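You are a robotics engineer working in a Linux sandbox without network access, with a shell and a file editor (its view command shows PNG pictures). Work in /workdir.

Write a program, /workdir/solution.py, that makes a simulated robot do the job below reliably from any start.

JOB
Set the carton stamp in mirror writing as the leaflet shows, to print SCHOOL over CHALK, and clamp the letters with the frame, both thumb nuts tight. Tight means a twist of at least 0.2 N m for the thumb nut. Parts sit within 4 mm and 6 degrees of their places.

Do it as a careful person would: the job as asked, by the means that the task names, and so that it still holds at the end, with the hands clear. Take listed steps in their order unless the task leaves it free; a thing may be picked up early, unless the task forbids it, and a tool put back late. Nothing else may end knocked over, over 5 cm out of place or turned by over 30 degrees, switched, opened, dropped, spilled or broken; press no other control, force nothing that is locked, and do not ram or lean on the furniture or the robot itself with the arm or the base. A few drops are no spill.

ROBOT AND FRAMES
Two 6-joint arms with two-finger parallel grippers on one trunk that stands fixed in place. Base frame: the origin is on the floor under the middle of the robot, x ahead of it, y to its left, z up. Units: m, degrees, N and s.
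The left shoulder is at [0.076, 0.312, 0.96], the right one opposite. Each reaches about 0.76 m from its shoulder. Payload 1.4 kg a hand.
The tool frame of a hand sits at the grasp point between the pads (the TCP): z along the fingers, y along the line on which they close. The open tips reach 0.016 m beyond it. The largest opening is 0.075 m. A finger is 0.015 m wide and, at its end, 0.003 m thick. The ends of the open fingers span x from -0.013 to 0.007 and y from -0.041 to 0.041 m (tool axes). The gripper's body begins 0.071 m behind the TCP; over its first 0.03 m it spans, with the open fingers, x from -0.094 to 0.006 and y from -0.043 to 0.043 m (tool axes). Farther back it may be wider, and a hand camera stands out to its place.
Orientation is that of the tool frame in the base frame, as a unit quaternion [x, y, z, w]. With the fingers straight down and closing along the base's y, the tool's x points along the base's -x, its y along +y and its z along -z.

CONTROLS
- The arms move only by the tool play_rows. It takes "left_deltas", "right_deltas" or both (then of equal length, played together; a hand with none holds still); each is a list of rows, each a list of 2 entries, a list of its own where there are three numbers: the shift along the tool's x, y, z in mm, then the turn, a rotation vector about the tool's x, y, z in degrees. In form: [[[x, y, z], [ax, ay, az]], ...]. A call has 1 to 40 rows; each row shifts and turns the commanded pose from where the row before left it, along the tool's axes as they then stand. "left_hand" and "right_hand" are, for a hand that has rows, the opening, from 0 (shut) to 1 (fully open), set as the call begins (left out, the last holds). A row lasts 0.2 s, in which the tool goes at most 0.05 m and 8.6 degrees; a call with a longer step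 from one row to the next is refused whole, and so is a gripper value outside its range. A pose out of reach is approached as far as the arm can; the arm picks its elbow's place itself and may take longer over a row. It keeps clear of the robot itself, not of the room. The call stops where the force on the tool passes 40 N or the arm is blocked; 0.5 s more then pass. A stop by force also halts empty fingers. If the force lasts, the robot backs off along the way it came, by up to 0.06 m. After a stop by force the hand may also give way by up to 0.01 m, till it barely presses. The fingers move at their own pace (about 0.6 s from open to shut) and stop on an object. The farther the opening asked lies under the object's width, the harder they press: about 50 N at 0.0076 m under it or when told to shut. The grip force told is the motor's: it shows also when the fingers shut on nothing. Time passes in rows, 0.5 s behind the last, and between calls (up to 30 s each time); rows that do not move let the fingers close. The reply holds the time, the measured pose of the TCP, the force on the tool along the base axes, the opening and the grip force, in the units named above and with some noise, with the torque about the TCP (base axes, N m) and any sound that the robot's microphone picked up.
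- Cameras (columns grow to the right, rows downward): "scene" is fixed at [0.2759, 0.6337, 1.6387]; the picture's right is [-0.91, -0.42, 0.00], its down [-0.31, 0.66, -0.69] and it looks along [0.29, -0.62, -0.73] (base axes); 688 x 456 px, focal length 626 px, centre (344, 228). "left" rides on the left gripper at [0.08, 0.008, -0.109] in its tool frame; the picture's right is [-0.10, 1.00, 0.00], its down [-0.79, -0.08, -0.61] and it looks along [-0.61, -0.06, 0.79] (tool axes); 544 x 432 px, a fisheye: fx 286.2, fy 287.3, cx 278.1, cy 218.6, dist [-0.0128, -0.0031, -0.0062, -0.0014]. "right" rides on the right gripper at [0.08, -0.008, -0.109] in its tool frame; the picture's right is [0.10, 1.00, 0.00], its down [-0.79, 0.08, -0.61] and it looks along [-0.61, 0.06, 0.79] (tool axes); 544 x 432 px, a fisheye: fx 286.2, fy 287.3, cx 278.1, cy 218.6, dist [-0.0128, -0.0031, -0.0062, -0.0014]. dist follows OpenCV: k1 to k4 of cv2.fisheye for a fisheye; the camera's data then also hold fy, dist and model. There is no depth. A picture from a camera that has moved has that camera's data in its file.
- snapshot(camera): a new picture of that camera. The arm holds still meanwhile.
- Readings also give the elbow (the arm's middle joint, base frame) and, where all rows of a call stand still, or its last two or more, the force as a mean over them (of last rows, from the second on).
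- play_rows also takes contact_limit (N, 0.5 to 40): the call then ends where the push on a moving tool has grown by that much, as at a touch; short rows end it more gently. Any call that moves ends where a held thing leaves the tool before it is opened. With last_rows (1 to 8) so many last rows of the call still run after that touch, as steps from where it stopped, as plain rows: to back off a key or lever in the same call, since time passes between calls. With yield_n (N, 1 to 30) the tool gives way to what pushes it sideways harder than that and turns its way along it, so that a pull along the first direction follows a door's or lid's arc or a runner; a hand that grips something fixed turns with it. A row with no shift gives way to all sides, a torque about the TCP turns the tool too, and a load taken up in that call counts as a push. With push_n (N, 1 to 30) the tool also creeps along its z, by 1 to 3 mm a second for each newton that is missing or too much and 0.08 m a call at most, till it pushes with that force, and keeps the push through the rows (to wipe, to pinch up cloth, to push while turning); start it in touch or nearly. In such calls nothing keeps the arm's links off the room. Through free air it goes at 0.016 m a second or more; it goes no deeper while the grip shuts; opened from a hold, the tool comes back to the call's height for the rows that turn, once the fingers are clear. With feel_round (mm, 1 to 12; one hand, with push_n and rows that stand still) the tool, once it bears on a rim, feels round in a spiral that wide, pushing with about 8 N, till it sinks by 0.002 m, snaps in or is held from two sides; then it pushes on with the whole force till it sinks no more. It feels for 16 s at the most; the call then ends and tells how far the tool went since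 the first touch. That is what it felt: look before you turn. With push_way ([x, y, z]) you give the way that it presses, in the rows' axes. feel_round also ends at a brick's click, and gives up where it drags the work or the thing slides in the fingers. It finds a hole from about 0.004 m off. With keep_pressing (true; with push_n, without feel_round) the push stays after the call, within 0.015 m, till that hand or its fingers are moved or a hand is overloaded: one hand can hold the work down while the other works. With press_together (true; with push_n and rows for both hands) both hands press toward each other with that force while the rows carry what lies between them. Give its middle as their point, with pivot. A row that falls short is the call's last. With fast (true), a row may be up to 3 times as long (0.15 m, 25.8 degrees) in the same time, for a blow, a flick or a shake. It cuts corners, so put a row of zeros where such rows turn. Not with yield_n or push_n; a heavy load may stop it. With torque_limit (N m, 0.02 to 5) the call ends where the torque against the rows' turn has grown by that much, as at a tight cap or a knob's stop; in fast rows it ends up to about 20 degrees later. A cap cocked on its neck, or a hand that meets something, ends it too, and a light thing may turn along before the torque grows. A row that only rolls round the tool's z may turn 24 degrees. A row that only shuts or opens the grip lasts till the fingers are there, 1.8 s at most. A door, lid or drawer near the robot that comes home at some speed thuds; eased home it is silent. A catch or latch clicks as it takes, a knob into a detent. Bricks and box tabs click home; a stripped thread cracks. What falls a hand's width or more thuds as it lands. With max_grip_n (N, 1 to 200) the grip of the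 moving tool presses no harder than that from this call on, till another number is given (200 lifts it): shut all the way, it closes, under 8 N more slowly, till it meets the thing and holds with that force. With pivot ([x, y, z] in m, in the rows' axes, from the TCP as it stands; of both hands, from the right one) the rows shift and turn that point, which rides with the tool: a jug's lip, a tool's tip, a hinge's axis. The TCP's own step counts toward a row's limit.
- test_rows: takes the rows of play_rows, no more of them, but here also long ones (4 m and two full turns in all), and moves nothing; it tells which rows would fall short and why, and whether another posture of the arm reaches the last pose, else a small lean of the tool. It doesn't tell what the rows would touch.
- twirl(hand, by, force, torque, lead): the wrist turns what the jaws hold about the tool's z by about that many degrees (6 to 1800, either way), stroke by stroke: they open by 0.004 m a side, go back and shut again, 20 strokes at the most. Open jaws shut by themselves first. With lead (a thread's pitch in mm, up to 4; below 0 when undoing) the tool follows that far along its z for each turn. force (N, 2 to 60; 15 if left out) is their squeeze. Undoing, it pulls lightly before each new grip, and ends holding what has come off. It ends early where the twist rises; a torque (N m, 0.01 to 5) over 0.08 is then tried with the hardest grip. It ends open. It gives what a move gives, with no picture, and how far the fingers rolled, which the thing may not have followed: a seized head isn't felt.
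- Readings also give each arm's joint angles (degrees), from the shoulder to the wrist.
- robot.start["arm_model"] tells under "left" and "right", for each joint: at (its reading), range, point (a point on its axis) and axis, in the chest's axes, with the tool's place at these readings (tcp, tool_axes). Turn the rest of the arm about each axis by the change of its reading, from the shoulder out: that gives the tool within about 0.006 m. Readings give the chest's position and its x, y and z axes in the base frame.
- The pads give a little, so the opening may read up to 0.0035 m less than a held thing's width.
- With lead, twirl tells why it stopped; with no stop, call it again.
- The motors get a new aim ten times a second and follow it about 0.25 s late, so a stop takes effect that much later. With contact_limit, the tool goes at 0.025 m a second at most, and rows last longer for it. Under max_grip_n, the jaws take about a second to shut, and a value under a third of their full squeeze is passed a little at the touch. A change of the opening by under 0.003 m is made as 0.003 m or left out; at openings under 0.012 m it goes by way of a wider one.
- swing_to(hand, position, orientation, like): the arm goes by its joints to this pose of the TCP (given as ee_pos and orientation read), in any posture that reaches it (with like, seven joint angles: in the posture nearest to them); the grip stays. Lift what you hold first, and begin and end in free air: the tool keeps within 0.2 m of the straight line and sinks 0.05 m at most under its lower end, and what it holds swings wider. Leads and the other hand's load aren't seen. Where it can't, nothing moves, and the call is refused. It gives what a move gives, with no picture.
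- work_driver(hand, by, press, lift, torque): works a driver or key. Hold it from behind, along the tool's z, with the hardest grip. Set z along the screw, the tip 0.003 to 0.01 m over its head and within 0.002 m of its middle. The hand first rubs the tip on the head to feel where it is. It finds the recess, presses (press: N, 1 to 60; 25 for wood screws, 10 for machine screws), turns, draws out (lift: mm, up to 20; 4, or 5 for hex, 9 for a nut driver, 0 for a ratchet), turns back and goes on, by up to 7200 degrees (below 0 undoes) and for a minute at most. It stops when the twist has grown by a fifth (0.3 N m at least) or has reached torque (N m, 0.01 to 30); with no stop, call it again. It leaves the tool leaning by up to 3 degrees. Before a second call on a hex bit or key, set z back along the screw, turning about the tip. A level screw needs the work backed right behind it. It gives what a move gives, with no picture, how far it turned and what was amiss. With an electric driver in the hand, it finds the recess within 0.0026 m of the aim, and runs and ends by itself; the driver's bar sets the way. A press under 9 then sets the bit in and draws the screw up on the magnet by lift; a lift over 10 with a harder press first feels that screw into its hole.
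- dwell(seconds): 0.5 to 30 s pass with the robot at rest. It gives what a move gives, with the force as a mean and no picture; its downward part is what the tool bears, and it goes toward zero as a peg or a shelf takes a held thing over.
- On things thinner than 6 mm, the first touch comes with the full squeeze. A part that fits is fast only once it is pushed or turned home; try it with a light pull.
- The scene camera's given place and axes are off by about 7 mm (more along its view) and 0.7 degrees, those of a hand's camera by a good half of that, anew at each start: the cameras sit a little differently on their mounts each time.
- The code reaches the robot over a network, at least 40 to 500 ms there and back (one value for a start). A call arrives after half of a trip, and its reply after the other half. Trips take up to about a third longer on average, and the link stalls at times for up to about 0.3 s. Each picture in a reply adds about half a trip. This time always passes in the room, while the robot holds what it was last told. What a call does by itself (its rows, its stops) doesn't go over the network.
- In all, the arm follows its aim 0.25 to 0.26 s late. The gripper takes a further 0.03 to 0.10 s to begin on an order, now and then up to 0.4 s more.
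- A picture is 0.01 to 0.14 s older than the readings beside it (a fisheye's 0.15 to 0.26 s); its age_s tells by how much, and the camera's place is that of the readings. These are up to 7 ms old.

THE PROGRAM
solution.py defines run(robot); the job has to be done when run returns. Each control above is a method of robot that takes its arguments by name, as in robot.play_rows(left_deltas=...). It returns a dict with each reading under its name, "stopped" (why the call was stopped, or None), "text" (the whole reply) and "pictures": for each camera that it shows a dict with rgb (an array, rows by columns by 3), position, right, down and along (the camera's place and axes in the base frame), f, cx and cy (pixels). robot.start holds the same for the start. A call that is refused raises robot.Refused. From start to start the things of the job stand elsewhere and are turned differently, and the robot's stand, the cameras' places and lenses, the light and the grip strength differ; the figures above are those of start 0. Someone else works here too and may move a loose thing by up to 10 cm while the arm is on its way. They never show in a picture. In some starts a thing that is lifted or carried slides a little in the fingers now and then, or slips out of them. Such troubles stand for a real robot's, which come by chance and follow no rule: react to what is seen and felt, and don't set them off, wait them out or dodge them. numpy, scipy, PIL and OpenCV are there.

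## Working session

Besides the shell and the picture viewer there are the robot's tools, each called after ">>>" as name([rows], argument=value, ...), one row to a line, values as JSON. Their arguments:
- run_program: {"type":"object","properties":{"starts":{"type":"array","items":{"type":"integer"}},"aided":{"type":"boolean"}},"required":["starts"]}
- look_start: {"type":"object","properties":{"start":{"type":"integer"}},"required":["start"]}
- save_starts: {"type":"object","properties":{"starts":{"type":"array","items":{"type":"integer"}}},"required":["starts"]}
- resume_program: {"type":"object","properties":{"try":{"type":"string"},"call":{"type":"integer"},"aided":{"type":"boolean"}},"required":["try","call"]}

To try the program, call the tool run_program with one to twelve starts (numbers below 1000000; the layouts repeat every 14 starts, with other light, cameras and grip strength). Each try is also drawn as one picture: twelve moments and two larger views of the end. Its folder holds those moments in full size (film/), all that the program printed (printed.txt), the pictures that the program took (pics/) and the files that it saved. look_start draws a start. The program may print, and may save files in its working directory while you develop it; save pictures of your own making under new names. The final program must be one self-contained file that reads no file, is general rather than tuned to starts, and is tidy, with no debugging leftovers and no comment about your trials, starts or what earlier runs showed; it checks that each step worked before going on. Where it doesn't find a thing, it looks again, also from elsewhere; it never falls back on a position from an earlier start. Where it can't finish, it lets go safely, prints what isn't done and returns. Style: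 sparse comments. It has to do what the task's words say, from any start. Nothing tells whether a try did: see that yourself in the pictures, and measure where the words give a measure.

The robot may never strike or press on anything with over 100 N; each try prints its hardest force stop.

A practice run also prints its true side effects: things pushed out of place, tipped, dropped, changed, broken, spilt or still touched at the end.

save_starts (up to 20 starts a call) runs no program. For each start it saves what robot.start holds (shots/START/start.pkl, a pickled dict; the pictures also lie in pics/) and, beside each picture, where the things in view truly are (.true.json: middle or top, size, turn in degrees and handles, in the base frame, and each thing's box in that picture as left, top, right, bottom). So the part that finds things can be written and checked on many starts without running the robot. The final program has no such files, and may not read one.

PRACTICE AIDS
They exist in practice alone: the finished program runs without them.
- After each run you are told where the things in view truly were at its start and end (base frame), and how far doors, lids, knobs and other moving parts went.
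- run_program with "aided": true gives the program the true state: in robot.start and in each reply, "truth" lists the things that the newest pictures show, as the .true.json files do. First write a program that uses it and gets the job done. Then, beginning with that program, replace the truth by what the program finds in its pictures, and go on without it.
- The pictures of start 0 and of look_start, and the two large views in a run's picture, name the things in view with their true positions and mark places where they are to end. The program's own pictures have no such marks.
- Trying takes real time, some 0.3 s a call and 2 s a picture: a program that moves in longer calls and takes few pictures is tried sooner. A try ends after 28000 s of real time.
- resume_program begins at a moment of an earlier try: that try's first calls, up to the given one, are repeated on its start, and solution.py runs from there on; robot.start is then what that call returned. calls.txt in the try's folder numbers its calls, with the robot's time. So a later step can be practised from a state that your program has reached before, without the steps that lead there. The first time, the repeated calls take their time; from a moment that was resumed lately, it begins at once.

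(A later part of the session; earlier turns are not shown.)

View /workdir/tmp/a.png

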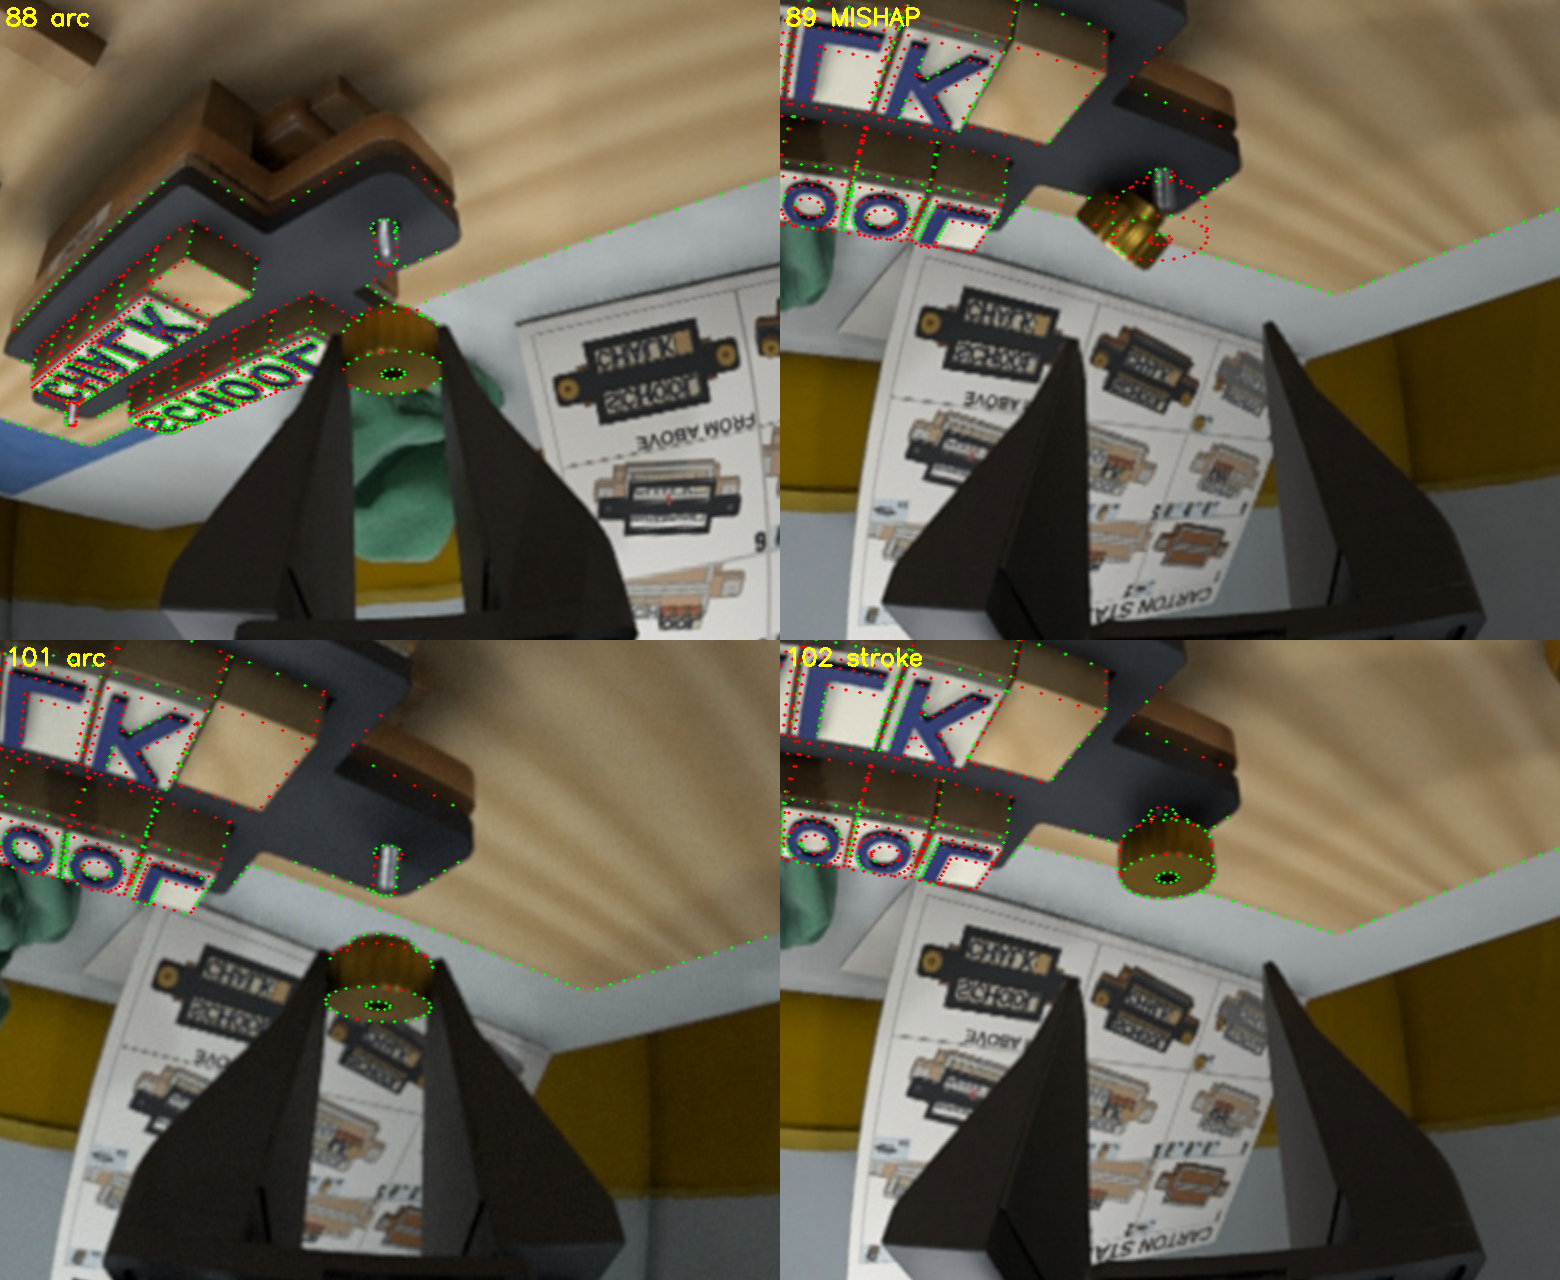

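```bash
cd /workdir && ls src dev && wc -l src/*.py && cat src/a_geo.py src/b_shape.py
```

```text
dev:
an3.py
ba.py
ba0.py
ba1.py
cam.py
conv.py
d1.py
d2.py
d3.py
d4.py
e10.py
e11.py
e12.py
e2.py
e3.py
e4.py
e5.py
e6.py
e7.py
e8.py
e9.py
ed.py
edge.py
exp2.py
exp_common.py
fing.py
full.py
gl.py
kc.py
kin.py
lib.py
n.sh
p1.py
p2.py
p3.py
p4.py
rect.py
show.py
surv.py
t1.py
t2.py
t3.py
top.py
tr.py
v1.py
x.py
y.py

src:
a_geo.py
b_shape.py
c_view.py
d_loc.py
e_arm.py
f_plan.py
g_find.py
h_bench.py
i_hands.py
j_job.py
  141 src/a_geo.py
  187 src/b_shape.py
  183 src/c_view.py
   67 src/d_loc.py
  122 src/e_arm.py
  227 src/f_plan.py
  187 src/g_find.py
  242 src/h_bench.py
  124 src/i_hands.py
  212 src/j_job.py
 1692 total
"""Sets the carton stamp (SCHOOL over CHALK, mirrored), lays the frame on and tightens both thumb nuts.

Every hand-camera picture is matched against edge models of the kit. That gives the true pose of the hand,
which the soft arms do not report, and the poses of the loose parts. Metres and radians, unless a name says otherwise.
"""
import collections
import itertools

import cv2
import numpy as np
from scipy.spatial import ConvexHull
from scipy.spatial.transform import Rotation

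MM = 1e-3
DEG = np.pi / 180
UP = np.array([0.0, 0.0, 1.0])
RNG = np.random.default_rng(0)


# ---------------------------------------------------------------- poses

def turn(axis, angle):
    c, s, T = np.cos(angle), np.sin(angle), np.eye(4)
    i, j = (axis + 1) % 3, (axis + 2) % 3
    T[i, i], T[i, j], T[j, i], T[j, j] = c, -s, s, c
    return T


def shift(x=0.0, y=0.0, z=0.0):
    T = np.eye(4)
    T[:3, 3] = x, y, z
    return T


def rigid(R, p):
    T = shift(*p)
    T[:3, :3] = R
    return T


def inverse(T):
    return rigid(T[:3, :3].T, -T[:3, :3].T @ T[:3, 3])


def apply(T, points):
    return np.asarray(points) @ T[:3, :3].T + T[:3, 3]


def motion(twist, pivot):
    R = Rotation.from_rotvec(twist[3:]).as_matrix()
    return rigid(R, pivot - R @ pivot + twist[:3])


def nudged(T, twist):
    return motion(np.asarray(twist, float), T[:3, 3]) @ T


def twist_between(A, B):
    return np.r_[B[:3, 3] - A[:3, 3], Rotation.from_matrix(B[:3, :3] @ A[:3, :3].T).as_rotvec()]


def length(v):
    return np.linalg.norm(v, axis=-1)


def unit(v):
    return v / (length(v)[..., None] + 1e-12)


def yaw_of(T):
    return np.arctan2(T[1, 0], T[0, 0])


def tilt_of(T):
    return np.arccos(np.clip(T[2, 2], -1, 1))


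DOWN = turn(1, np.pi)


def hand_pose(point, heading, pitch=0.0):
    """Fingers down at the point, leaning by pitch toward the heading; the camera trails behind."""
    return shift(*point) @ turn(2, heading) @ turn(1, -pitch) @ DOWN


# ---------------------------------------------------------------- arm kinematics

SIDES = {'left': 1.0, 'right': -1.0}
UPPER_ARM, FOREARM, FOREARM_KINK = 0.264, np.hypot(0.245, 0.06), np.arctan2(0.06, 0.245)
SHOULDER, WRIST, HAND, CRANK = 0.02, 0.074, 0.1663, 0.044
JOINT_LOW = np.array([-148, -88, 14, -88, 2, -118]) * DEG
JOINT_HIGH = np.array([148, 118, 175, 88, 178, 118]) * DEG


def arm_base(side):
    return np.array([0.06, 0.3 * SIDES[side], 0.96])


def chain(side, q):
    """Frames of the six joints, then of the tool."""
    links = (shift(*arm_base(side)) @ turn(2, q[0]), shift(SHOULDER) @ turn(1, q[1]),
             shift(z=UPPER_ARM) @ turn(1, q[2] - np.pi / 2), shift(0.245, 0, 0.06) @ turn(1, q[3] - np.pi / 2),
             shift(z=-WRIST) @ turn(0, np.pi / 2 - q[4]), turn(2, -q[5]), shift(-CRANK, 0, -HAND) @ DOWN)
    return list(itertools.accumulate(links, np.matmul))


def jacobian(side, q):
    frames = chain(side, q)
    axes = np.array([F[:3, k] * s for F, k, s in zip(frames, (2, 1, 1, 1, 0, 2), (1, 1, 1, 1, -1, -1))])
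    arms = frames[-1][:3, 3] - np.array([F[:3, 3] for F in frames[:6]])
    return np.vstack([np.cross(axes, arms).T, axes.T])


def solve_arm(side, T):
    """Joint angles for one or many tool poses, and the reach that is left."""
    x, y, z = T[..., :3, 0], T[..., :3, 1], T[..., :3, 2]
    w = T[..., :3, 3] - HAND * z - CRANK * x - arm_base(side)
    azimuth = np.arctan2(w[..., 1], w[..., 0])
    c, s = np.cos(azimuth), np.sin(azimuth)
    pitch = np.arctan2(-(c * z[..., 0] + s * z[..., 1]), -z[..., 2])
    lean = np.arcsin(np.clip(c * z[..., 1] - s * z[..., 0], -1, 1))
    roll = np.arctan2(s * x[..., 0] - c * x[..., 1], c * y[..., 1] - s * y[..., 0])
    out = np.hypot(w[..., 0], w[..., 1]) - SHOULDER + WRIST * np.sin(pitch)
    rise = w[..., 2] + WRIST * np.cos(pitch)
    span = np.hypot(out, rise)
    bend = np.arccos(np.clip((span ** 2 - UPPER_ARM ** 2 - FOREARM ** 2) / (2 * UPPER_ARM * FOREARM), -1, 1))
    shoulder = np.arctan2(out, rise) - np.arctan2(FOREARM * np.sin(bend), UPPER_ARM + FOREARM * np.cos(bend))
    elbow = bend + FOREARM_KINK
    q = np.stack([azimuth, shoulder, elbow, pitch - shoulder - elbow + np.pi, np.pi / 2 - lean, -roll], -1)
    return q, UPPER_ARM + FOREARM - span


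def reachable(side, T, spare=15 * MM, slack=4 * DEG):
    q, left = solve_arm(side, T)
    return (left > spare) & (q > JOINT_LOW + slack).all(-1) & (q < JOINT_HIGH - slack).all(-1)


def read_pose(reply, side):
    return rigid(Rotation.from_quat(reply[side + '_orientation']).as_matrix(), reply[side + '_ee_pos'])


# ---------------------------------------------------------------- shapes (drawn in mm)

# Colour contrast expected from outside to inside across an edge; PLAIN takes any.
PLAIN, PLATE, DARK, STEEL, BOARD, LIT = range(6)
CONTRAST = unit(np.array([[0, 0, 0], [-0.6, 0, 1], [-1, -1, 0], [-0.3, 0, 1], [1, 0, -1], [1, 1, 1]], float))

TABLE_Z, BOARD_Z, REST_Z, FLOOR_Z, RIM_Z, STUD_Z = 0.740, 0.751, 0.767, 0.797, 0.8025, 0.8216
BOARD_X, BOARD_Y, STUD_Y, ROW_X = (-0.195, 0.125), 0.35, 0.1011, 0.0261


def box(x0, x1, y0, y1):
    return [(x0, y0), (x1, y0), (x1, y1), (x0, y1)]


def circle(radius, count, x=0.0, y=0.0):
    angles = np.arange(count) * 2 * np.pi / count
    return np.c_[x + radius * np.cos(angles), y + radius * np.sin(angles)]


def edges(outline, low, high, paint, step, parts='top bottom upright', crease=None, trim=0.0, along_y=False):
    """Samples on the edges of an extruded outline: point, normals of both faces, paint as outline and as crease."""
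    outline = np.array(outline, float)
    ways = np.roll(outline, -1, 0) - outline
    normals = unit(np.c_[ways[:, 1], -ways[:, 0], np.zeros(len(ways))])
    rows = []
    for k, (corner, way, normal) in enumerate(zip(outline, ways, normals)):
        count = max(1, round((length(way) - 2 * trim) / step))
        for run in trim + (np.arange(count) + 0.5) / count * (length(way) - 2 * trim):
            point = corner + unit(way) * run
            for name, level, cap in (('top', high, UP), ('bottom', low, -UP)):
                if name in parts:
                    rows.append([*point, level, *cap, *normal, paint, -1 if crease is None else crease, 0])
        if 'upright' in parts:
            count, hollow = max(1, round((high - low) / step)), np.cross(normals[k - 1], normal)[2] < 0
            for level in low + (np.arange(count) + 0.5) / count * (high - low):
                rows.append([*corner, level, *normals[k - 1], *normal, paint,
                             PLAIN if crease is not None and len(outline) < 12 else -1, hollow])
    rows = np.array(rows)
    if along_y:
        rows[:, :9] = (rows[:, :9].reshape(-1, 3) @ turn(0, np.pi / 2)[:3, :3].T).reshape(-1, 9)
    rows[:, :3] *= MM
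    return rows


def solid(outline, low, high):
    return np.array([(x, y, z) for x, y in outline for z in (low, high)]) * MM


class Shape:
    """Edge samples for matching, and convex solids for occlusion and clearance."""

    def __init__(self, edge_sets, solids):
        self.edges, self.solids = np.vstack(edge_sets), solids
        self.corners = np.vstack(solids)
        faces = [np.unique(ConvexHull(s).equations.round(7), axis=0) for s in solids]
        most = max(map(len, faces))
        self.faces = np.array([f[np.arange(most) % len(f)] for f in faces])
        self.centre = (self.corners.min(0) + self.corners.max(0)) / 2
        self.radius = length(self.corners - self.centre).max()

    def distance(self, points):
        return (points @ self.faces[..., :3].reshape(-1, 3).T + self.faces[..., 3].ravel()).reshape(
            *points.shape[:-1], *self.faces.shape[:2]).max(-1).min(-1)

    def hides(self, eye, points, inset):
        normals = self.faces[..., :3]
        outside = normals @ eye + self.faces[..., 3] + inset
        rate = np.einsum('sfk,nk->nsf', normals, points - eye) + 1e-12
        crossing = -outside / rate
        enter = np.where(rate < 0, crossing, 0).max(-1)
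        leave = np.where(rate > 0, crossing, 1).min(-1)
        return (enter < np.minimum(leave, 1)).any(-1)


# Glyph outlines as printed, letter's right along x and its top along y; holes run clockwise.
GLYPHS = {
    'A': [[(-7.6, -10), (-4.1, -10), (-2.7, -5), (2.5, -5), (3.9, -10), (7.6, -10), (1.9, 10), (-2, 10)], [(-1.7, -1.7), (0, 4.7), (1.6, -1.7)]],
    'C': [[(-0.5, 10.2), (-4.3, 8.8), (-6.8, 5.3), (-7.6, 0), (-6.6, -5.4), (-4, -8.8), (0, -10.2), (4.7, -8.9), (7.4, -4.6), (4.4, -3.3),
           (2.6, -5.9), (0, -6.5), (-2.6, -5), (-3.8, 0), (-2.7, 5), (0, 6.6), (2.6, 6), (4.3, 3.7), (7.3, 4.8), (4.4, 9.1)]],
    'E': [[(-7.5, -10), (7.5, -10), (7.5, -6.7), (-3.5, -6.7), (-3.5, -1.8), (6.3, -1.8), (6.3, 1.6), (-3.5, 1.6), (-3.5, 6.6), (7.1, 6.6),
           (7.1, 10), (-7.5, 10)]],
    'H': [[(-7.6, -10), (-3.8, -10), (-3.8, -1.7), (3.7, -1.7), (3.7, -10), (7.6, -10), (7.6, 10), (3.7, 10), (3.7, 2), (-3.8, 2), (-3.8, 10),
           (-7.6, 10)]],
    'K': [[(-7.6, -10), (-3.9, -10), (-3.9, -3.6), (-2, -1.6), (3.4, -10), (7.6, -10), (0.6, 1.3), (7, 10), (2.9, 10), (-3.9, 1.6), (-3.9, 10),
           (-7.6, 10)]],
    'L': [[(-7.8, -10.1), (7.8, -10.1), (7.8, -6.7), (-3.1, -6.7), (-3.1, 10), (-7.8, 10)]],
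    'O': [circle(1, 14) * (7.8, 10.3), circle(1, 10)[::-1] * (4.3, 6.8)],
    'R': [[(-7.5, -10), (-3.9, -10), (-3.9, -2.4), (-0.3, -2.4), (3.5, -10), (7.5, -10), (3.5, -1.8), (6.2, 1), (6.8, 4.5), (5.4, 8.2), (1.5, 10),
           (-7.5, 10)], [(-3.8, 1), (-3.8, 6.7), (1.8, 6.6), (3.2, 4), (1.6, 1)]],
    'S': [[(0, 10.1), (-4.6, 8.9), (-6.8, 4.8), (-5.4, 0.7), (-2, -1.1), (2.8, -2.7), (3.7, -4.8), (2, -6.7), (-2, -6.5), (-3.9, -4.1),
           (-7.5, -4.8), (-5.2, -8.9), (0, -10.3), (5.2, -9), (7.6, -4.6), (5.9, -0.2), (2, 1.6), (-2.2, 3.1), (-3, 5.2), (-1.2, 6.8), (2, 6.5),
           (3.5, 4.6), (7, 5.1), (4.7, 9)]]}
BLANK, NUT, FRAME, UNREAD = 'blank', 'nut', 'frame', 'tipped block'


def block_shape(glyph=None):
    """Origin under the foot; the letter's top points along x."""
    profile = [(-15.9, 0), (15.9, 0), (15.9, 5.7), (12.9, 5.7), (12.9, 25.5), (-12.9, 25.5), (-12.9, 5.7), (-15.9, 5.7)]
    parts = [edges(profile, -9.8, 9.8, PLAIN, 4, crease=PLAIN, along_y=True)]
    solids = [solid(box(-15.9, 15.9, -9.8, 9.8), 0, 5.7), solid(box(-12.9, 12.9, -9.8, 9.8), 5.7, 25.5)]
    if glyph is not None:
        parts.append(edges(box(-12.3, 12.3, -9.4, 9.4), 25.5, 29.1, PLATE, 3, 'top', crease=LIT))
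        parts += [edges([(y, x) for x, y in outline][::-1], 29.1, 30.8, DARK, 2.5, 'top bottom') for outline in glyph]
        solids.append(solid(box(-12.3, 12.3, -9.4, 9.4), 25.5, 29.1))
    return Shape(parts, solids)


def nut_shape():
    """Origin under the collar."""
    return Shape([edges(circle(12.7, 24), 4.5, 15, PLAIN, 3.5, crease=PLAIN), edges(circle(8.6, 16), 0, 4.5, PLAIN, 3, 'bottom upright', crease=PLAIN),
                  edges(circle(3.1, 10)[::-1], 0, 15, LIT, 3, 'top bottom', crease=LIT)],
                 [solid(circle(12.8, 12), 4.5, 15), solid(circle(8.6, 8), 0, 4.5)])


def frame_shape():
    half = [(-52, -72), (-20, -72), (-20, -118), (20, -118), (20, -72), (52, -72)]
    parts = [edges(half + [(-x, -y) for x, y in half], 0, 7.7, DARK, 6, 'top bottom', trim=8)]
    for s in (-1, 1):
        parts.append(edges(box(*sorted((s * 12, s * 40.1)), -61.8, 61.8)[::-1], 0, 7.7, DARK, 6, 'top bottom', trim=3))
        parts.append(edges(circle(4, 10, y=s * STUD_Y / MM)[::-1], 0, 7.7, PLAIN, 3, 'top', crease=PLAIN))
    bars = [(-52, -40.1, -72, 72), (40.1, 52, -72, 72), (-12, 12, -72, 72), (-52, 52, -72, -61.8), (-52, 52, 61.8, 72),
            (-20, 20, -118, -72), (-20, 20, 72, 118)]
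    return Shape(parts, [solid(box(*bar), 0, 7.7) for bar in bars])


def station_shape():
    """The holder on its board; the origin lies on the floor under the holder's middle."""
    board, floor, rim = box(-195, 125, -350, 350), FLOOR_Z / MM, RIM_Z / MM
    parts = [edges(box(-51.6, 51.6, -69.8, 69.8), floor, rim, STEEL, 7, 'top', crease=STEEL, trim=2),
             edges(board, 740, 751, BOARD, 12, 'top', crease=LIT, trim=4)]
    solids = [solid(board, 740, 751), solid(box(-52, 52, -76, 76), 751, floor), solid(box(-20, 20, -118, 118), 751, floor),
              solid(box(-8.8, 8.8, -69.8, 69.8), floor, rim)]
    for s in (-1, 1):
        plate, stud = box(-13.6, 13.6, *sorted((s * 88.5, s * 113.7))), circle(3, 12, y=s * STUD_Y / MM)
        parts += [edges(box(*sorted((s * 8.8, s * 43.4)), -61.5, 61.5)[::-1], floor, rim, STEEL, 6, 'top', crease=STEEL, trim=2),
                  edges(plate, floor, 802.2, STEEL, 5, 'top', crease=STEEL, trim=2), edges(stud, 804, STUD_Z / MM, PLAIN, 3, 'top upright')]
        solids += [solid(stud, 802, STUD_Z / MM), solid(plate, floor, 802.2), solid(box(*sorted((s * 43.4, s * 51.6)), -69.8, 69.8), floor, rim),
                   solid(box(-51.6, 51.6, *sorted((s * 61.5, s * 69.8))), floor, rim),
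                   solid(box(-186, -84, *sorted((s * 40, s * 51))), 751, REST_Z / MM)]
    return Shape(parts, solids)


# A finger's sections from its tip up: tool z, how far it reaches along -x, its thickness.
FINGER = np.array([(16, -9, 2.2), (2, -16, 3.4), (-14, -37, 6.2), (-32, -60, 13.5), (-58, -90, 24)])
FINGER_BACK = 7
CAMERA = np.array([0.08, 0, -0.11])
# Stretches of a finger's silhouette as its camera sees it (y counts from the pad), with their numbers of samples.
FINGER_OUTLINE = [((7, 19.5, -47.1), (7, 7.4, -17.6), 12), ((7, 5.4, -10.1), (7, 2.3, 7.4), 10), ((4.5, 1.9, 14.9), (4.5, 0.9, 14.9), 5),
                  ((-1.5, 0.6, 16.2), (-7.5, 0.6, 15.4), 5), ((-16.5, 0, 1.9), (-36.5, 2.1, -14.1), 8)]


def hand_shape(opening, hiding=True):
    """The solids only serve to hide things, and are a little oversize."""
    rows, solids = [], [solid(box(-95, 12, -68, 68), -150, -61)]
    for s, (a, b, count) in itertools.product((-1, 1), FINGER_OUTLINE):
        a, b = (np.array([x, s * (opening / MM / 2 + y), z]) * MM for x, y, z in (a, b))
        for point in a + np.outer((np.arange(count) + 0.5) / count, b - a):
            out = s * unit(np.cross(b - a, CAMERA - point))
            toward = s * np.cross(out, unit(b - a))
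            rows.append([*point, *unit(out + toward), *unit(out - toward), DARK, -1, 0])
    for s, (a, b) in itertools.product((-1, 1), ((0, 2), (2, 4))):
        solids.append(np.array([(x, s * (opening / MM / 2 + y), z) for z, front, thick in FINGER[a:b + 1]
                                for x in (front - 1, FINGER_BACK + 1.5) for y in (0, thick + 1.5)]) * MM)
    return Shape([np.array(rows)], solids if hiding else solids[:1])


class Thing:
    def __init__(self, kind, pose, shape=None):
        self.kind, self.pose, self.shape = kind, pose, shape or SHAPES[kind]
        self.match = self.evidence = self.shown = 0

    @property
    def centre(self):
        return apply(self.pose, self.shape.centre)

    @property
    def lowest(self):
        return apply(self.pose, self.shape.corners)[:, 2].min()

    def distance(self, points):
        return self.shape.distance(apply(inverse(self.pose), points))


SHAPES = {BLANK: block_shape(), UNREAD: block_shape(), NUT: nut_shape(), FRAME: frame_shape(), 'station': station_shape(), 'letter': block_shape([]),
          **{letter: block_shape(glyph) for letter, glyph in GLYPHS.items()}}
```

```bash
cd /workdir && cat src/c_view.py src/d_loc.py src/e_arm.py
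```

```text
# ---------------------------------------------------------------- pictures

class View:
    BINS = 8

    def __init__(self, picture):
        self.rgb = picture['rgb']
        self.focal = np.array([picture['f'], picture.get('fy', picture['f'])])
        self.middle = np.array([picture['cx'], picture['cy']])
        self.fisheye = list(picture['dist']) if picture.get('model') == 'fisheye' else None
        u, _, v = np.linalg.svd(np.array([picture['right'], picture['down'], picture['along']]).T)
        self.pose = rigid(u @ v, picture['position'])
        self.smooth = cv2.GaussianBlur(self.rgb.astype(np.float32), (0, 0), 0.6)
        self.hand = None
        self._gaps = None

    def bend(self, angle):
        return 1 + sum(k * angle ** (2 * n + 2) for n, k in enumerate(self.fisheye))

    def project(self, points):
        P = (points - self.pose[:3, 3]) @ self.pose[:3, :3]
        if self.fisheye is None:
            return P[..., :2] / P[..., 2:] * self.focal + self.middle
        radius = np.hypot(P[..., 0], P[..., 1]) + 1e-12
        angle = np.minimum(np.arctan2(radius, P[..., 2]), 1.4)
        return P[..., :2] * (angle * self.bend(angle) / radius)[..., None] * self.focal + self.middle

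    def rays(self, pixels):
        m = (np.asarray(pixels, float) - self.middle) / self.focal
        angle = radius = length(m) + 1e-12
        for _ in range(5):
            angle = radius / self.bend(angle) if self.fisheye else np.arctan(radius)
        return np.concatenate([m * (np.sin(angle) / radius)[..., None], np.cos(angle)[..., None]], -1) @ self.pose[:3, :3].T

    def inside(self, pixels, margin=4):
        size = np.array(self.rgb.shape[1::-1])
        within = ((pixels > margin) & (pixels < size - 1 - margin)).all(-1)
        return within & (length(pixels - self.middle) < 290 - margin) if self.fisheye else within

    def sample(self, pixels):
        flat = pixels.reshape(-1, pixels.shape[-2], 2).astype(np.float32)
        return cv2.remap(self.smooth, flat, None, cv2.INTER_CUBIC, borderMode=cv2.BORDER_REPLICATE).reshape(*pixels.shape[:-1], 3)

    def visible(self, points, things, inset=0.5 * MM):
        eye = self.pose[:3, 3]
        seen = self.inside(self.project(points))
        for thing in [*things, self.hand] if self.hand else things:
            way, centre = points - eye, thing.centre - eye
            along = np.clip(way @ centre / (way * way).sum(-1), 0, 1)
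            near = seen & (length(way * along[:, None] - centre) < thing.shape.radius - inset)
            if near.any():
                back = inverse(thing.pose)
                seen[near] = ~thing.shape.hides(apply(back, eye), apply(back, points[near]), inset)
        return seen

    @property
    def gaps(self):
        """For each edge direction, the distance in pixels to the nearest such edge."""
        if self._gaps is None:
            light = cv2.GaussianBlur(np.log(self.smooth + 25), (0, 0), 0.6) * 400
            gx, gy = cv2.Sobel(light, cv2.CV_32F, 1, 0), cv2.Sobel(light, cv2.CV_32F, 0, 1)
            best = np.argmax(gx * gx + gy * gy, -1)[..., None]
            gx, gy = np.take_along_axis(gx, best, -1)[..., 0], np.take_along_axis(gy, best, -1)[..., 0]
            self.ridges = cv2.Canny(gx.astype(np.int16), gy.astype(np.int16), 70, 140, L2gradient=True) > 0
            self.steepness = np.hypot(gx, gy)
            self.ways = np.arctan2(gy, gx) / np.pi * self.BINS
            off = [abs((self.ways - k + self.BINS / 2) % self.BINS - self.BINS / 2) for k in range(self.BINS)]
            self._gaps = np.array([cv2.distanceTransform(np.uint8(~self.ridges | (o > 1)), cv2.DIST_L2, 3) for o in off], np.float16)
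        return self._gaps

    def gap_at(self, pixels, normals):
        bins = np.rint(np.arctan2(normals[..., 1], normals[..., 0]) / np.pi * self.BINS).astype(int) % self.BINS
        u, v = np.moveaxis(np.rint(pixels).astype(int), -1, 0)
        return self.gaps[bins, v.clip(0, self.rgb.shape[0] - 1), u.clip(0, self.rgb.shape[1] - 1)].astype(np.float32)


class Sight:
    """The edges of some things that a view should show."""

    def __init__(self, view, things, others=()):
        self.view = view
        rows = [thing.shape.edges for thing in things]
        self.owner = np.repeat(np.arange(len(rows)), [len(r) for r in rows])
        points = np.vstack([apply(thing.pose, r[:, :3]) for thing, r in zip(things, rows)])
        first, second = (np.vstack([r[:, k:k + 3] @ thing.pose[:3, :3].T for thing, r in zip(things, rows)]) for k in (3, 6))
        paint, crease, hollow = np.vstack(rows)[:, 9:].T.astype(int)
        toward = unit(view.pose[:3, 3] - points)
        a, b = (first * toward).sum(-1), (second * toward).sum(-1)
        outline, fold = (a * b < 0) & (hollow == 0), (np.minimum(a, b) > 0) & (crease >= 0)
        keep = outline | fold
        keep[keep] = view.visible(points[keep], [*things, *others])
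        tangents = unit(np.cross(first, second))
        outward = np.where(outline[:, None], first + second, np.cross(tangents, first))
        across = unit(np.cross(tangents, toward))
        across *= np.sign((across * outward).sum(-1))[:, None]
        self.index = np.flatnonzero(keep)
        self.points, self.tangents, self.across = points[keep], tangents[keep], across[keep]
        self.paint, self.owner = np.where(outline, paint, crease)[keep], self.owner[keep]

    def layout(self, D):
        """Pixels and outward picture normals, with the things moved by D."""
        points = apply(D, self.points)
        pixels, ahead, beside = self.view.project(np.stack([points, points + self.tangents @ D[:3, :3].T * 1e-4,
                                                            points + self.across @ D[:3, :3].T * 1e-4]))
        normals = unit(ahead - pixels)[:, ::-1] * (1, -1)
        return pixels, normals * np.sign(((beside - pixels) * normals).sum(-1))[:, None]

    def rates(self, D, pivot, spread):
        points = apply(D, self.points)
        steps = spread[:3].T[:, None] + np.cross(spread[3:].T[:, None], points - pivot)
        return np.moveaxis(self.view.project(points + steps * 1e-3) - self.view.project(points), 0, -1) * 1e3

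    def measure(self, pixels, normals, reach):
        """Offset of the picture's edge along each normal; nan where there is none."""
        steps = np.arange(-reach - 1, reach + 1.01, 0.5)
        line = pixels[:, None] + normals[:, None] * steps[:, None]
        sideways = (normals[:, ::-1] * (1, -1))[:, None]
        colours = self.view.sample(np.stack([line - sideways, line, line + sideways])).mean(0)
        change = colours[:, :-2] - colours[:, 2:]
        strength = np.where((self.paint == PLAIN)[:, None], length(change) * 0.8, np.einsum('nsk,nk->ns', change, CONTRAST[self.paint]))
        a, b, c = strength[:, :-2], strength[:, 1:-1], strength[:, 2:]
        peaks = np.where((b >= a) & (b >= c) & (b > 2.5 + 0.02 * colours[:, 2:-2].mean(-1)), np.sqrt(abs(b)), 0)
        k = np.argmax(peaks * np.exp(-(steps[2:-2] / reach) ** 2), 1)
        a, b, c, found = (v[np.arange(len(k)), k] for v in (a, b, c, peaks))
        return np.where((found > 0) & self.view.inside(pixels), steps[k + 2] + 0.25 * (a - c) / np.minimum(a - 2 * b + c, -1e-6), np.nan)


def coarse_fit(sights, pivot, spread, count):
    """Random search on edge distances, in units of the spread."""
    parts = []
    for sight in sights:
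        thin = slice(None, None, 1 + len(sight.points) // 250)
        pixels, normals = sight.layout(np.eye(4))
        parts.append((sight.view, pixels[thin], normals[thin], sight.rates(np.eye(4), pivot, spread)[thin]))
    across = np.vstack([np.einsum('nd,ndk->nk', normals, rates) for _, _, normals, rates in parts])
    power, axes = np.linalg.eigh(across.T @ across / len(across))
    best = np.zeros((1, spread.shape[1]))
    for stride, blur, number in ((1e3, 4, count), (5, 3, count // 3), (2.5, 2, count // 3), (1.2, 1.3, count // 3)):
        steps = np.minimum(1.1 if stride > 9 else 0.5, stride / 2 / np.sqrt(abs(power) + 1e-9))
        tries = np.vstack([best, best[RNG.integers(len(best), size=number)] + RNG.normal(size=(number, len(steps))) * steps @ axes.T])
        score = sum((1 / (1 + (view.gap_at(pixels + (tries @ rates.reshape(-1, len(steps)).T).reshape(len(tries), -1, 2), normals) / blur) ** 2)).sum(1)
                    for view, pixels, normals, rates in parts) / len(across) - 0.002 * (tries ** 2).sum(1)
        best = tries[np.argsort(-score)[:15]]
    return best[0]


class Fit:
    """Moves the sighted things, within a Gaussian spread of twists about the pivot, till their edges match."""

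    def __init__(self, sights, pivot, spread, search=0, reaches=(4, 3, 2, 1.5)):
        sights = [s for s in sights if len(s.points) > 3]
        size = spread.shape[1]
        u = coarse_fit(sights, pivot, spread, search) if search and sights else np.zeros(size)
        information, self.offsets = np.eye(size), np.zeros(0)
        for reach in reaches if sights else ():
            D = motion(spread @ u, pivot)
            offsets, rates = [], []
            for sight in sights:
                pixels, normals = sight.layout(D)
                offsets.append(sight.measure(pixels, normals, reach))
                rates.append(np.einsum('nd,ndk->nk', normals, sight.rates(D, pivot + spread[:3] @ u, spread)))
            offsets, rates = np.concatenate(offsets), np.vstack(rates)
            found, step = np.isfinite(offsets), np.zeros(size)
            for scale in np.linspace(reach * 0.6, reach * 0.3, 4):
                weights = 2 / (1 + ((offsets[found] - rates[found] @ step) / scale) ** 2) ** 2
                weighted = rates[found].T * weights
                information = weighted @ rates[found] + np.eye(size)
                step = np.linalg.solve(information, weighted @ offsets[found] - u)
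            u = u + step
            self.offsets = offsets - rates @ step
        self.motion = motion(spread @ u, pivot)
        self.surprise = length(u)
        self.covariance = spread @ np.linalg.inv(information) @ spread.T
        self.hits = np.exp(-(np.nan_to_num(self.offsets, nan=9) / 0.9) ** 2)
        self.match = self.hits.sum() / (len(self.hits) + 5)


def spread_of(*sizes, frame=np.eye(4)):
    """Standard deviations along and about the frame's axes, in mm and degrees."""
    sizes = np.array(sizes, float) * np.repeat([MM, DEG], 3)
    return (np.kron(np.eye(2), frame[:3, :3]) * sizes)[:, sizes > 0]


# ---------------------------------------------------------------- where the hands truly are

def find_mount(pictures, tool, opening):
    """The camera's pose in the tool frame, from the fingers' silhouette."""
    view = View(dict(pictures[0], rgb=np.max([p['rgb'] for p in pictures], 0)))
    view.pose = inverse(tool) @ view.pose
    fingers = Thing('hand', np.eye(4), hand_shape(opening, hiding=False))
    fit = Fit([Sight(view, [fingers])], view.pose[:3, 3], spread_of(4, 4, 4, 0.3, 0.3, 0.3), search=3000)
    return inverse(fit.motion) @ view.pose, fit.match


class ArmError:
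    """Gaussian process for the twist from the read pose of a tool to its true pose."""
    FIXED = np.array([1.0, 1.2, 1.2, 1.8, 1.8, 1.8]) * DEG
    SMOOTH = np.array([0.15, 0.5, 0.5, 0.6, 0.6, 0.4]) * DEG
    PLAY = np.array([0.13, 0.06, 0.06, 0.12, 0.12, 0.12]) * DEG
    SCALE, STAND, FLOOR = 1.0, np.diag([14, 14, 2, 0, 0, 0]) * MM, np.diag([0.4 * MM] * 3 + [0.1 * DEG] * 3)

    def __init__(self, side):
        self.side, self.seen, self.solved = side, [], None

    def kernel(self, qa, Ja, qb, Jb):
        near = np.exp(-0.5 * (length(qa[:, None] - qb) / self.SCALE) ** 2)[..., None]
        K = np.einsum('aik,abk,bjk->aibj', Ja, self.FIXED ** 2 + near * self.SMOOTH ** 2, Jb, optimize=True)
        return (K + self.STAND[:, None] ** 2).reshape(6 * len(qa), -1)

    def play(self, J):
        return J * self.PLAY ** 2 @ J.T + self.FLOOR ** 2

    def learn(self, read, true, covariance):
        q = solve_arm(self.side, read)[0]
        J = jacobian(self.side, q)
        self.seen = self.seen[-79:] + [(q, J, twist_between(read, true), covariance + self.play(J))]
        q, J, twists, noise = map(np.array, zip(*self.seen))
        K = self.kernel(q, J, q, J)
        for k, block in enumerate(noise):
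            K[6 * k:6 * k + 6, 6 * k:6 * k + 6] += block
        self.solved = q, J, np.linalg.inv(K), twists.ravel()

    def predict(self, read):
        q = solve_arm(self.side, read)[0]
        J = jacobian(self.side, q)
        mean, covariance = np.zeros(6), self.kernel(q[None], J[None], q[None], J[None]) + self.play(J)
        if self.solved:
            qs, Js, weights, twists = self.solved
            cross = self.kernel(q[None], J[None], qs, Js)
            mean, covariance = cross @ weights @ twists, covariance - cross @ weights @ cross.T
        return mean, covariance


def find_hand(view, mount, guess, covariance, landmarks, others, opening):
    """The true tool pose for a picture; leaves the view posed accordingly."""
    view.hand, best = Thing('hand', guess, hand_shape(opening)), None
    for widen, search in ((1, 1500), (1, 6000), (2.5, 9000)):
        tool, spread = guess, np.linalg.cholesky(covariance) * widen
        for step in range(2):
            view.pose, view.hand.pose = tool @ mount, tool
            fit = Fit([Sight(view, landmarks, others)], tool[:3, 3], spread, *((0, (2, 1.5)) if step else (search,)))
            tool = inverse(fit.motion) @ tool
        if best is None or fit.match > best[1].match + 0.02:
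            best = tool, fit
        if best[1].match > 0.62:
            break
    view.pose, view.hand.pose = best[0] @ mount, best[0]
    return best


# ---------------------------------------------------------------- moving an arm

OPEN = 0.075
DITHER = np.array([1.1, -1.8, 1.8, -1.3, 1.3, 1.3]) * DEG
MOST_BIAS = np.repeat([0.02, 4 * DEG], 3)


def row_between(A, B):
    D = inverse(A) @ B
    return [(D[:3, 3] / MM).tolist(), Rotation.from_matrix(D[:3, :3]).as_rotvec(degrees=True).tolist()]


def line(A, B, step=0.045, angle=8 * DEG):
    twist = twist_between(A, B)
    count = max(1, int(np.ceil(max(length(twist[:3]) / step, length(twist[3:]) / angle))))
    return [nudged(A, twist * (k + 1) / count) for k in range(count)]


def joint_line(side, A, B):
    a, b = solve_arm(side, A)[0], solve_arm(side, B)[0]
    count = int(max(abs(b - a).max() / (8 * DEG), length((B - A)[:3, 3]) / 0.045)) + 1
    return [chain(side, a + (b - a) * k / count)[-1] for k in range(1, count)] + [B]


def within_reach(side, pose, spare=5 * MM):
    inward = unit((arm_base(side) - pose[:3, 3]) * (1, 1, 0))
    for _ in range(60):
        if solve_arm(side, pose)[1] > spare:
            break
        pose = shift(*inward * 2 * MM) @ pose
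    return pose


class Arm:
    """Takes true tool poses and plays the commands that should lead to them."""

    def __init__(self, robot, side):
        self.robot, self.side, self.reply = robot, side, robot.start
        self.command, self.bias = self.read, np.zeros(6)
        self.home = hand_pose((0.28, 0.42 * SIDES[side], 1.0), 0)
        self.mount = inverse(self.read) @ View(robot.start['pictures'][side]).pose
        self.held = self.grip = None
        self.forget()

    def forget(self):
        self.error, self.fix = ArmError(self.side), (self.read, np.zeros(6))

    @property
    def read(self):
        return read_pose(self.reply, self.side)

    @property
    def opening(self):
        return self.reply[self.side + '_grip_width']

    def offset(self, read):
        """The model's twist from read to true, plus what the last picture showed beyond it if that was near."""
        near = np.exp(-(length(twist_between(read, self.fix[0]) * [1, 1, 1, 0.2, 0.2, 0.2]) / 0.08) ** 2)
        return self.error.predict(read)[0] + self.fix[1] * near * 0.7

    @property
    def pose(self):
        return nudged(self.read, self.offset(self.read))

    def command_for(self, pose):
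        read = nudged(pose, -self.offset(nudged(pose, -self.offset(pose))))
        return within_reach(self.side, nudged(read, self.bias), 2 * MM)

    def saw(self, pose, covariance):
        self.error.learn(self.read, pose, covariance)
        self.fix = self.read, twist_between(self.read, pose) - self.error.predict(self.read)[0]

    def dither(self, command, count=6):
        """A fading shake that lets the sticking joints settle on the command."""
        q = solve_arm(self.side, command)[0]
        back = inverse(chain(self.side, q)[-1]) @ command
        shaken = [np.clip(q + DITHER * (1 - k / count) * (-1) ** k, np.minimum(q, JOINT_LOW), np.maximum(q, JOINT_HIGH)) for k in range(count)]
        return [chain(self.side, angles)[-1] @ back for angles in shaken] + [command]

    def play(self, commands, opening=None, **options):
        """Returns why the arm stopped early, or None."""
        steps = [self.command]
        for command in commands:
            steps += line(steps[-1], command, 0.049, 8.5 * DEG)
        if opening is not None:
            options[self.side + '_hand'] = float(np.clip(opening / OPEN, 0, 1))
        for k in range(0, len(steps) - 1, 40):
            part = steps[k:k + 41]
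            self.reply = self.robot.play_rows(**{self.side + '_deltas': [row_between(*pair) for pair in zip(part, part[1:])]}, **options)
            stopped = self.reply['stopped'] or ('the pose is out of reach' if 'out of reach' in self.reply['text'] else None)
            self.command = self.read if stopped else part[-1]
            if stopped:
                return stopped
        return None

    def move(self, poses, shake=True, rest=1, **options):
        commands = [self.command_for(pose) for pose in poses]
        return self.play(commands + (self.dither(commands[-1]) if shake else []) + commands[-1:] * rest, **options)

    def settle(self, goal, tolerance=2 * MM, most=np.inf):
        """Goes to a goal in free air and learns what the command is off by; a miss beyond the most means a touch."""
        for _ in range(3):
            stopped = self.move(line(self.pose, goal, 0.02))
            miss = twist_between(self.pose, goal)
            if stopped or length(miss[:3]) > most:
                return stopped or 'something is in the way'
            self.bias = np.clip(self.bias + miss * (0.6 if length(miss[:3]) < 4 * MM else 0.9), -MOST_BIAS, MOST_BIAS)
            if length(miss[:3]) < tolerance:
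                break
        return None

    def shut(self):
        return self.play([self.command] * 3, opening=0)

    def open(self, opening):
        """Lets go, and stops pressing on anything."""
        return self.play([within_reach(self.side, nudged(self.read, self.bias), 2 * MM)] * 3, opening=opening)

    def picture(self):
        return self.robot.snapshot(camera=self.side)['pictures'][self.side]
```

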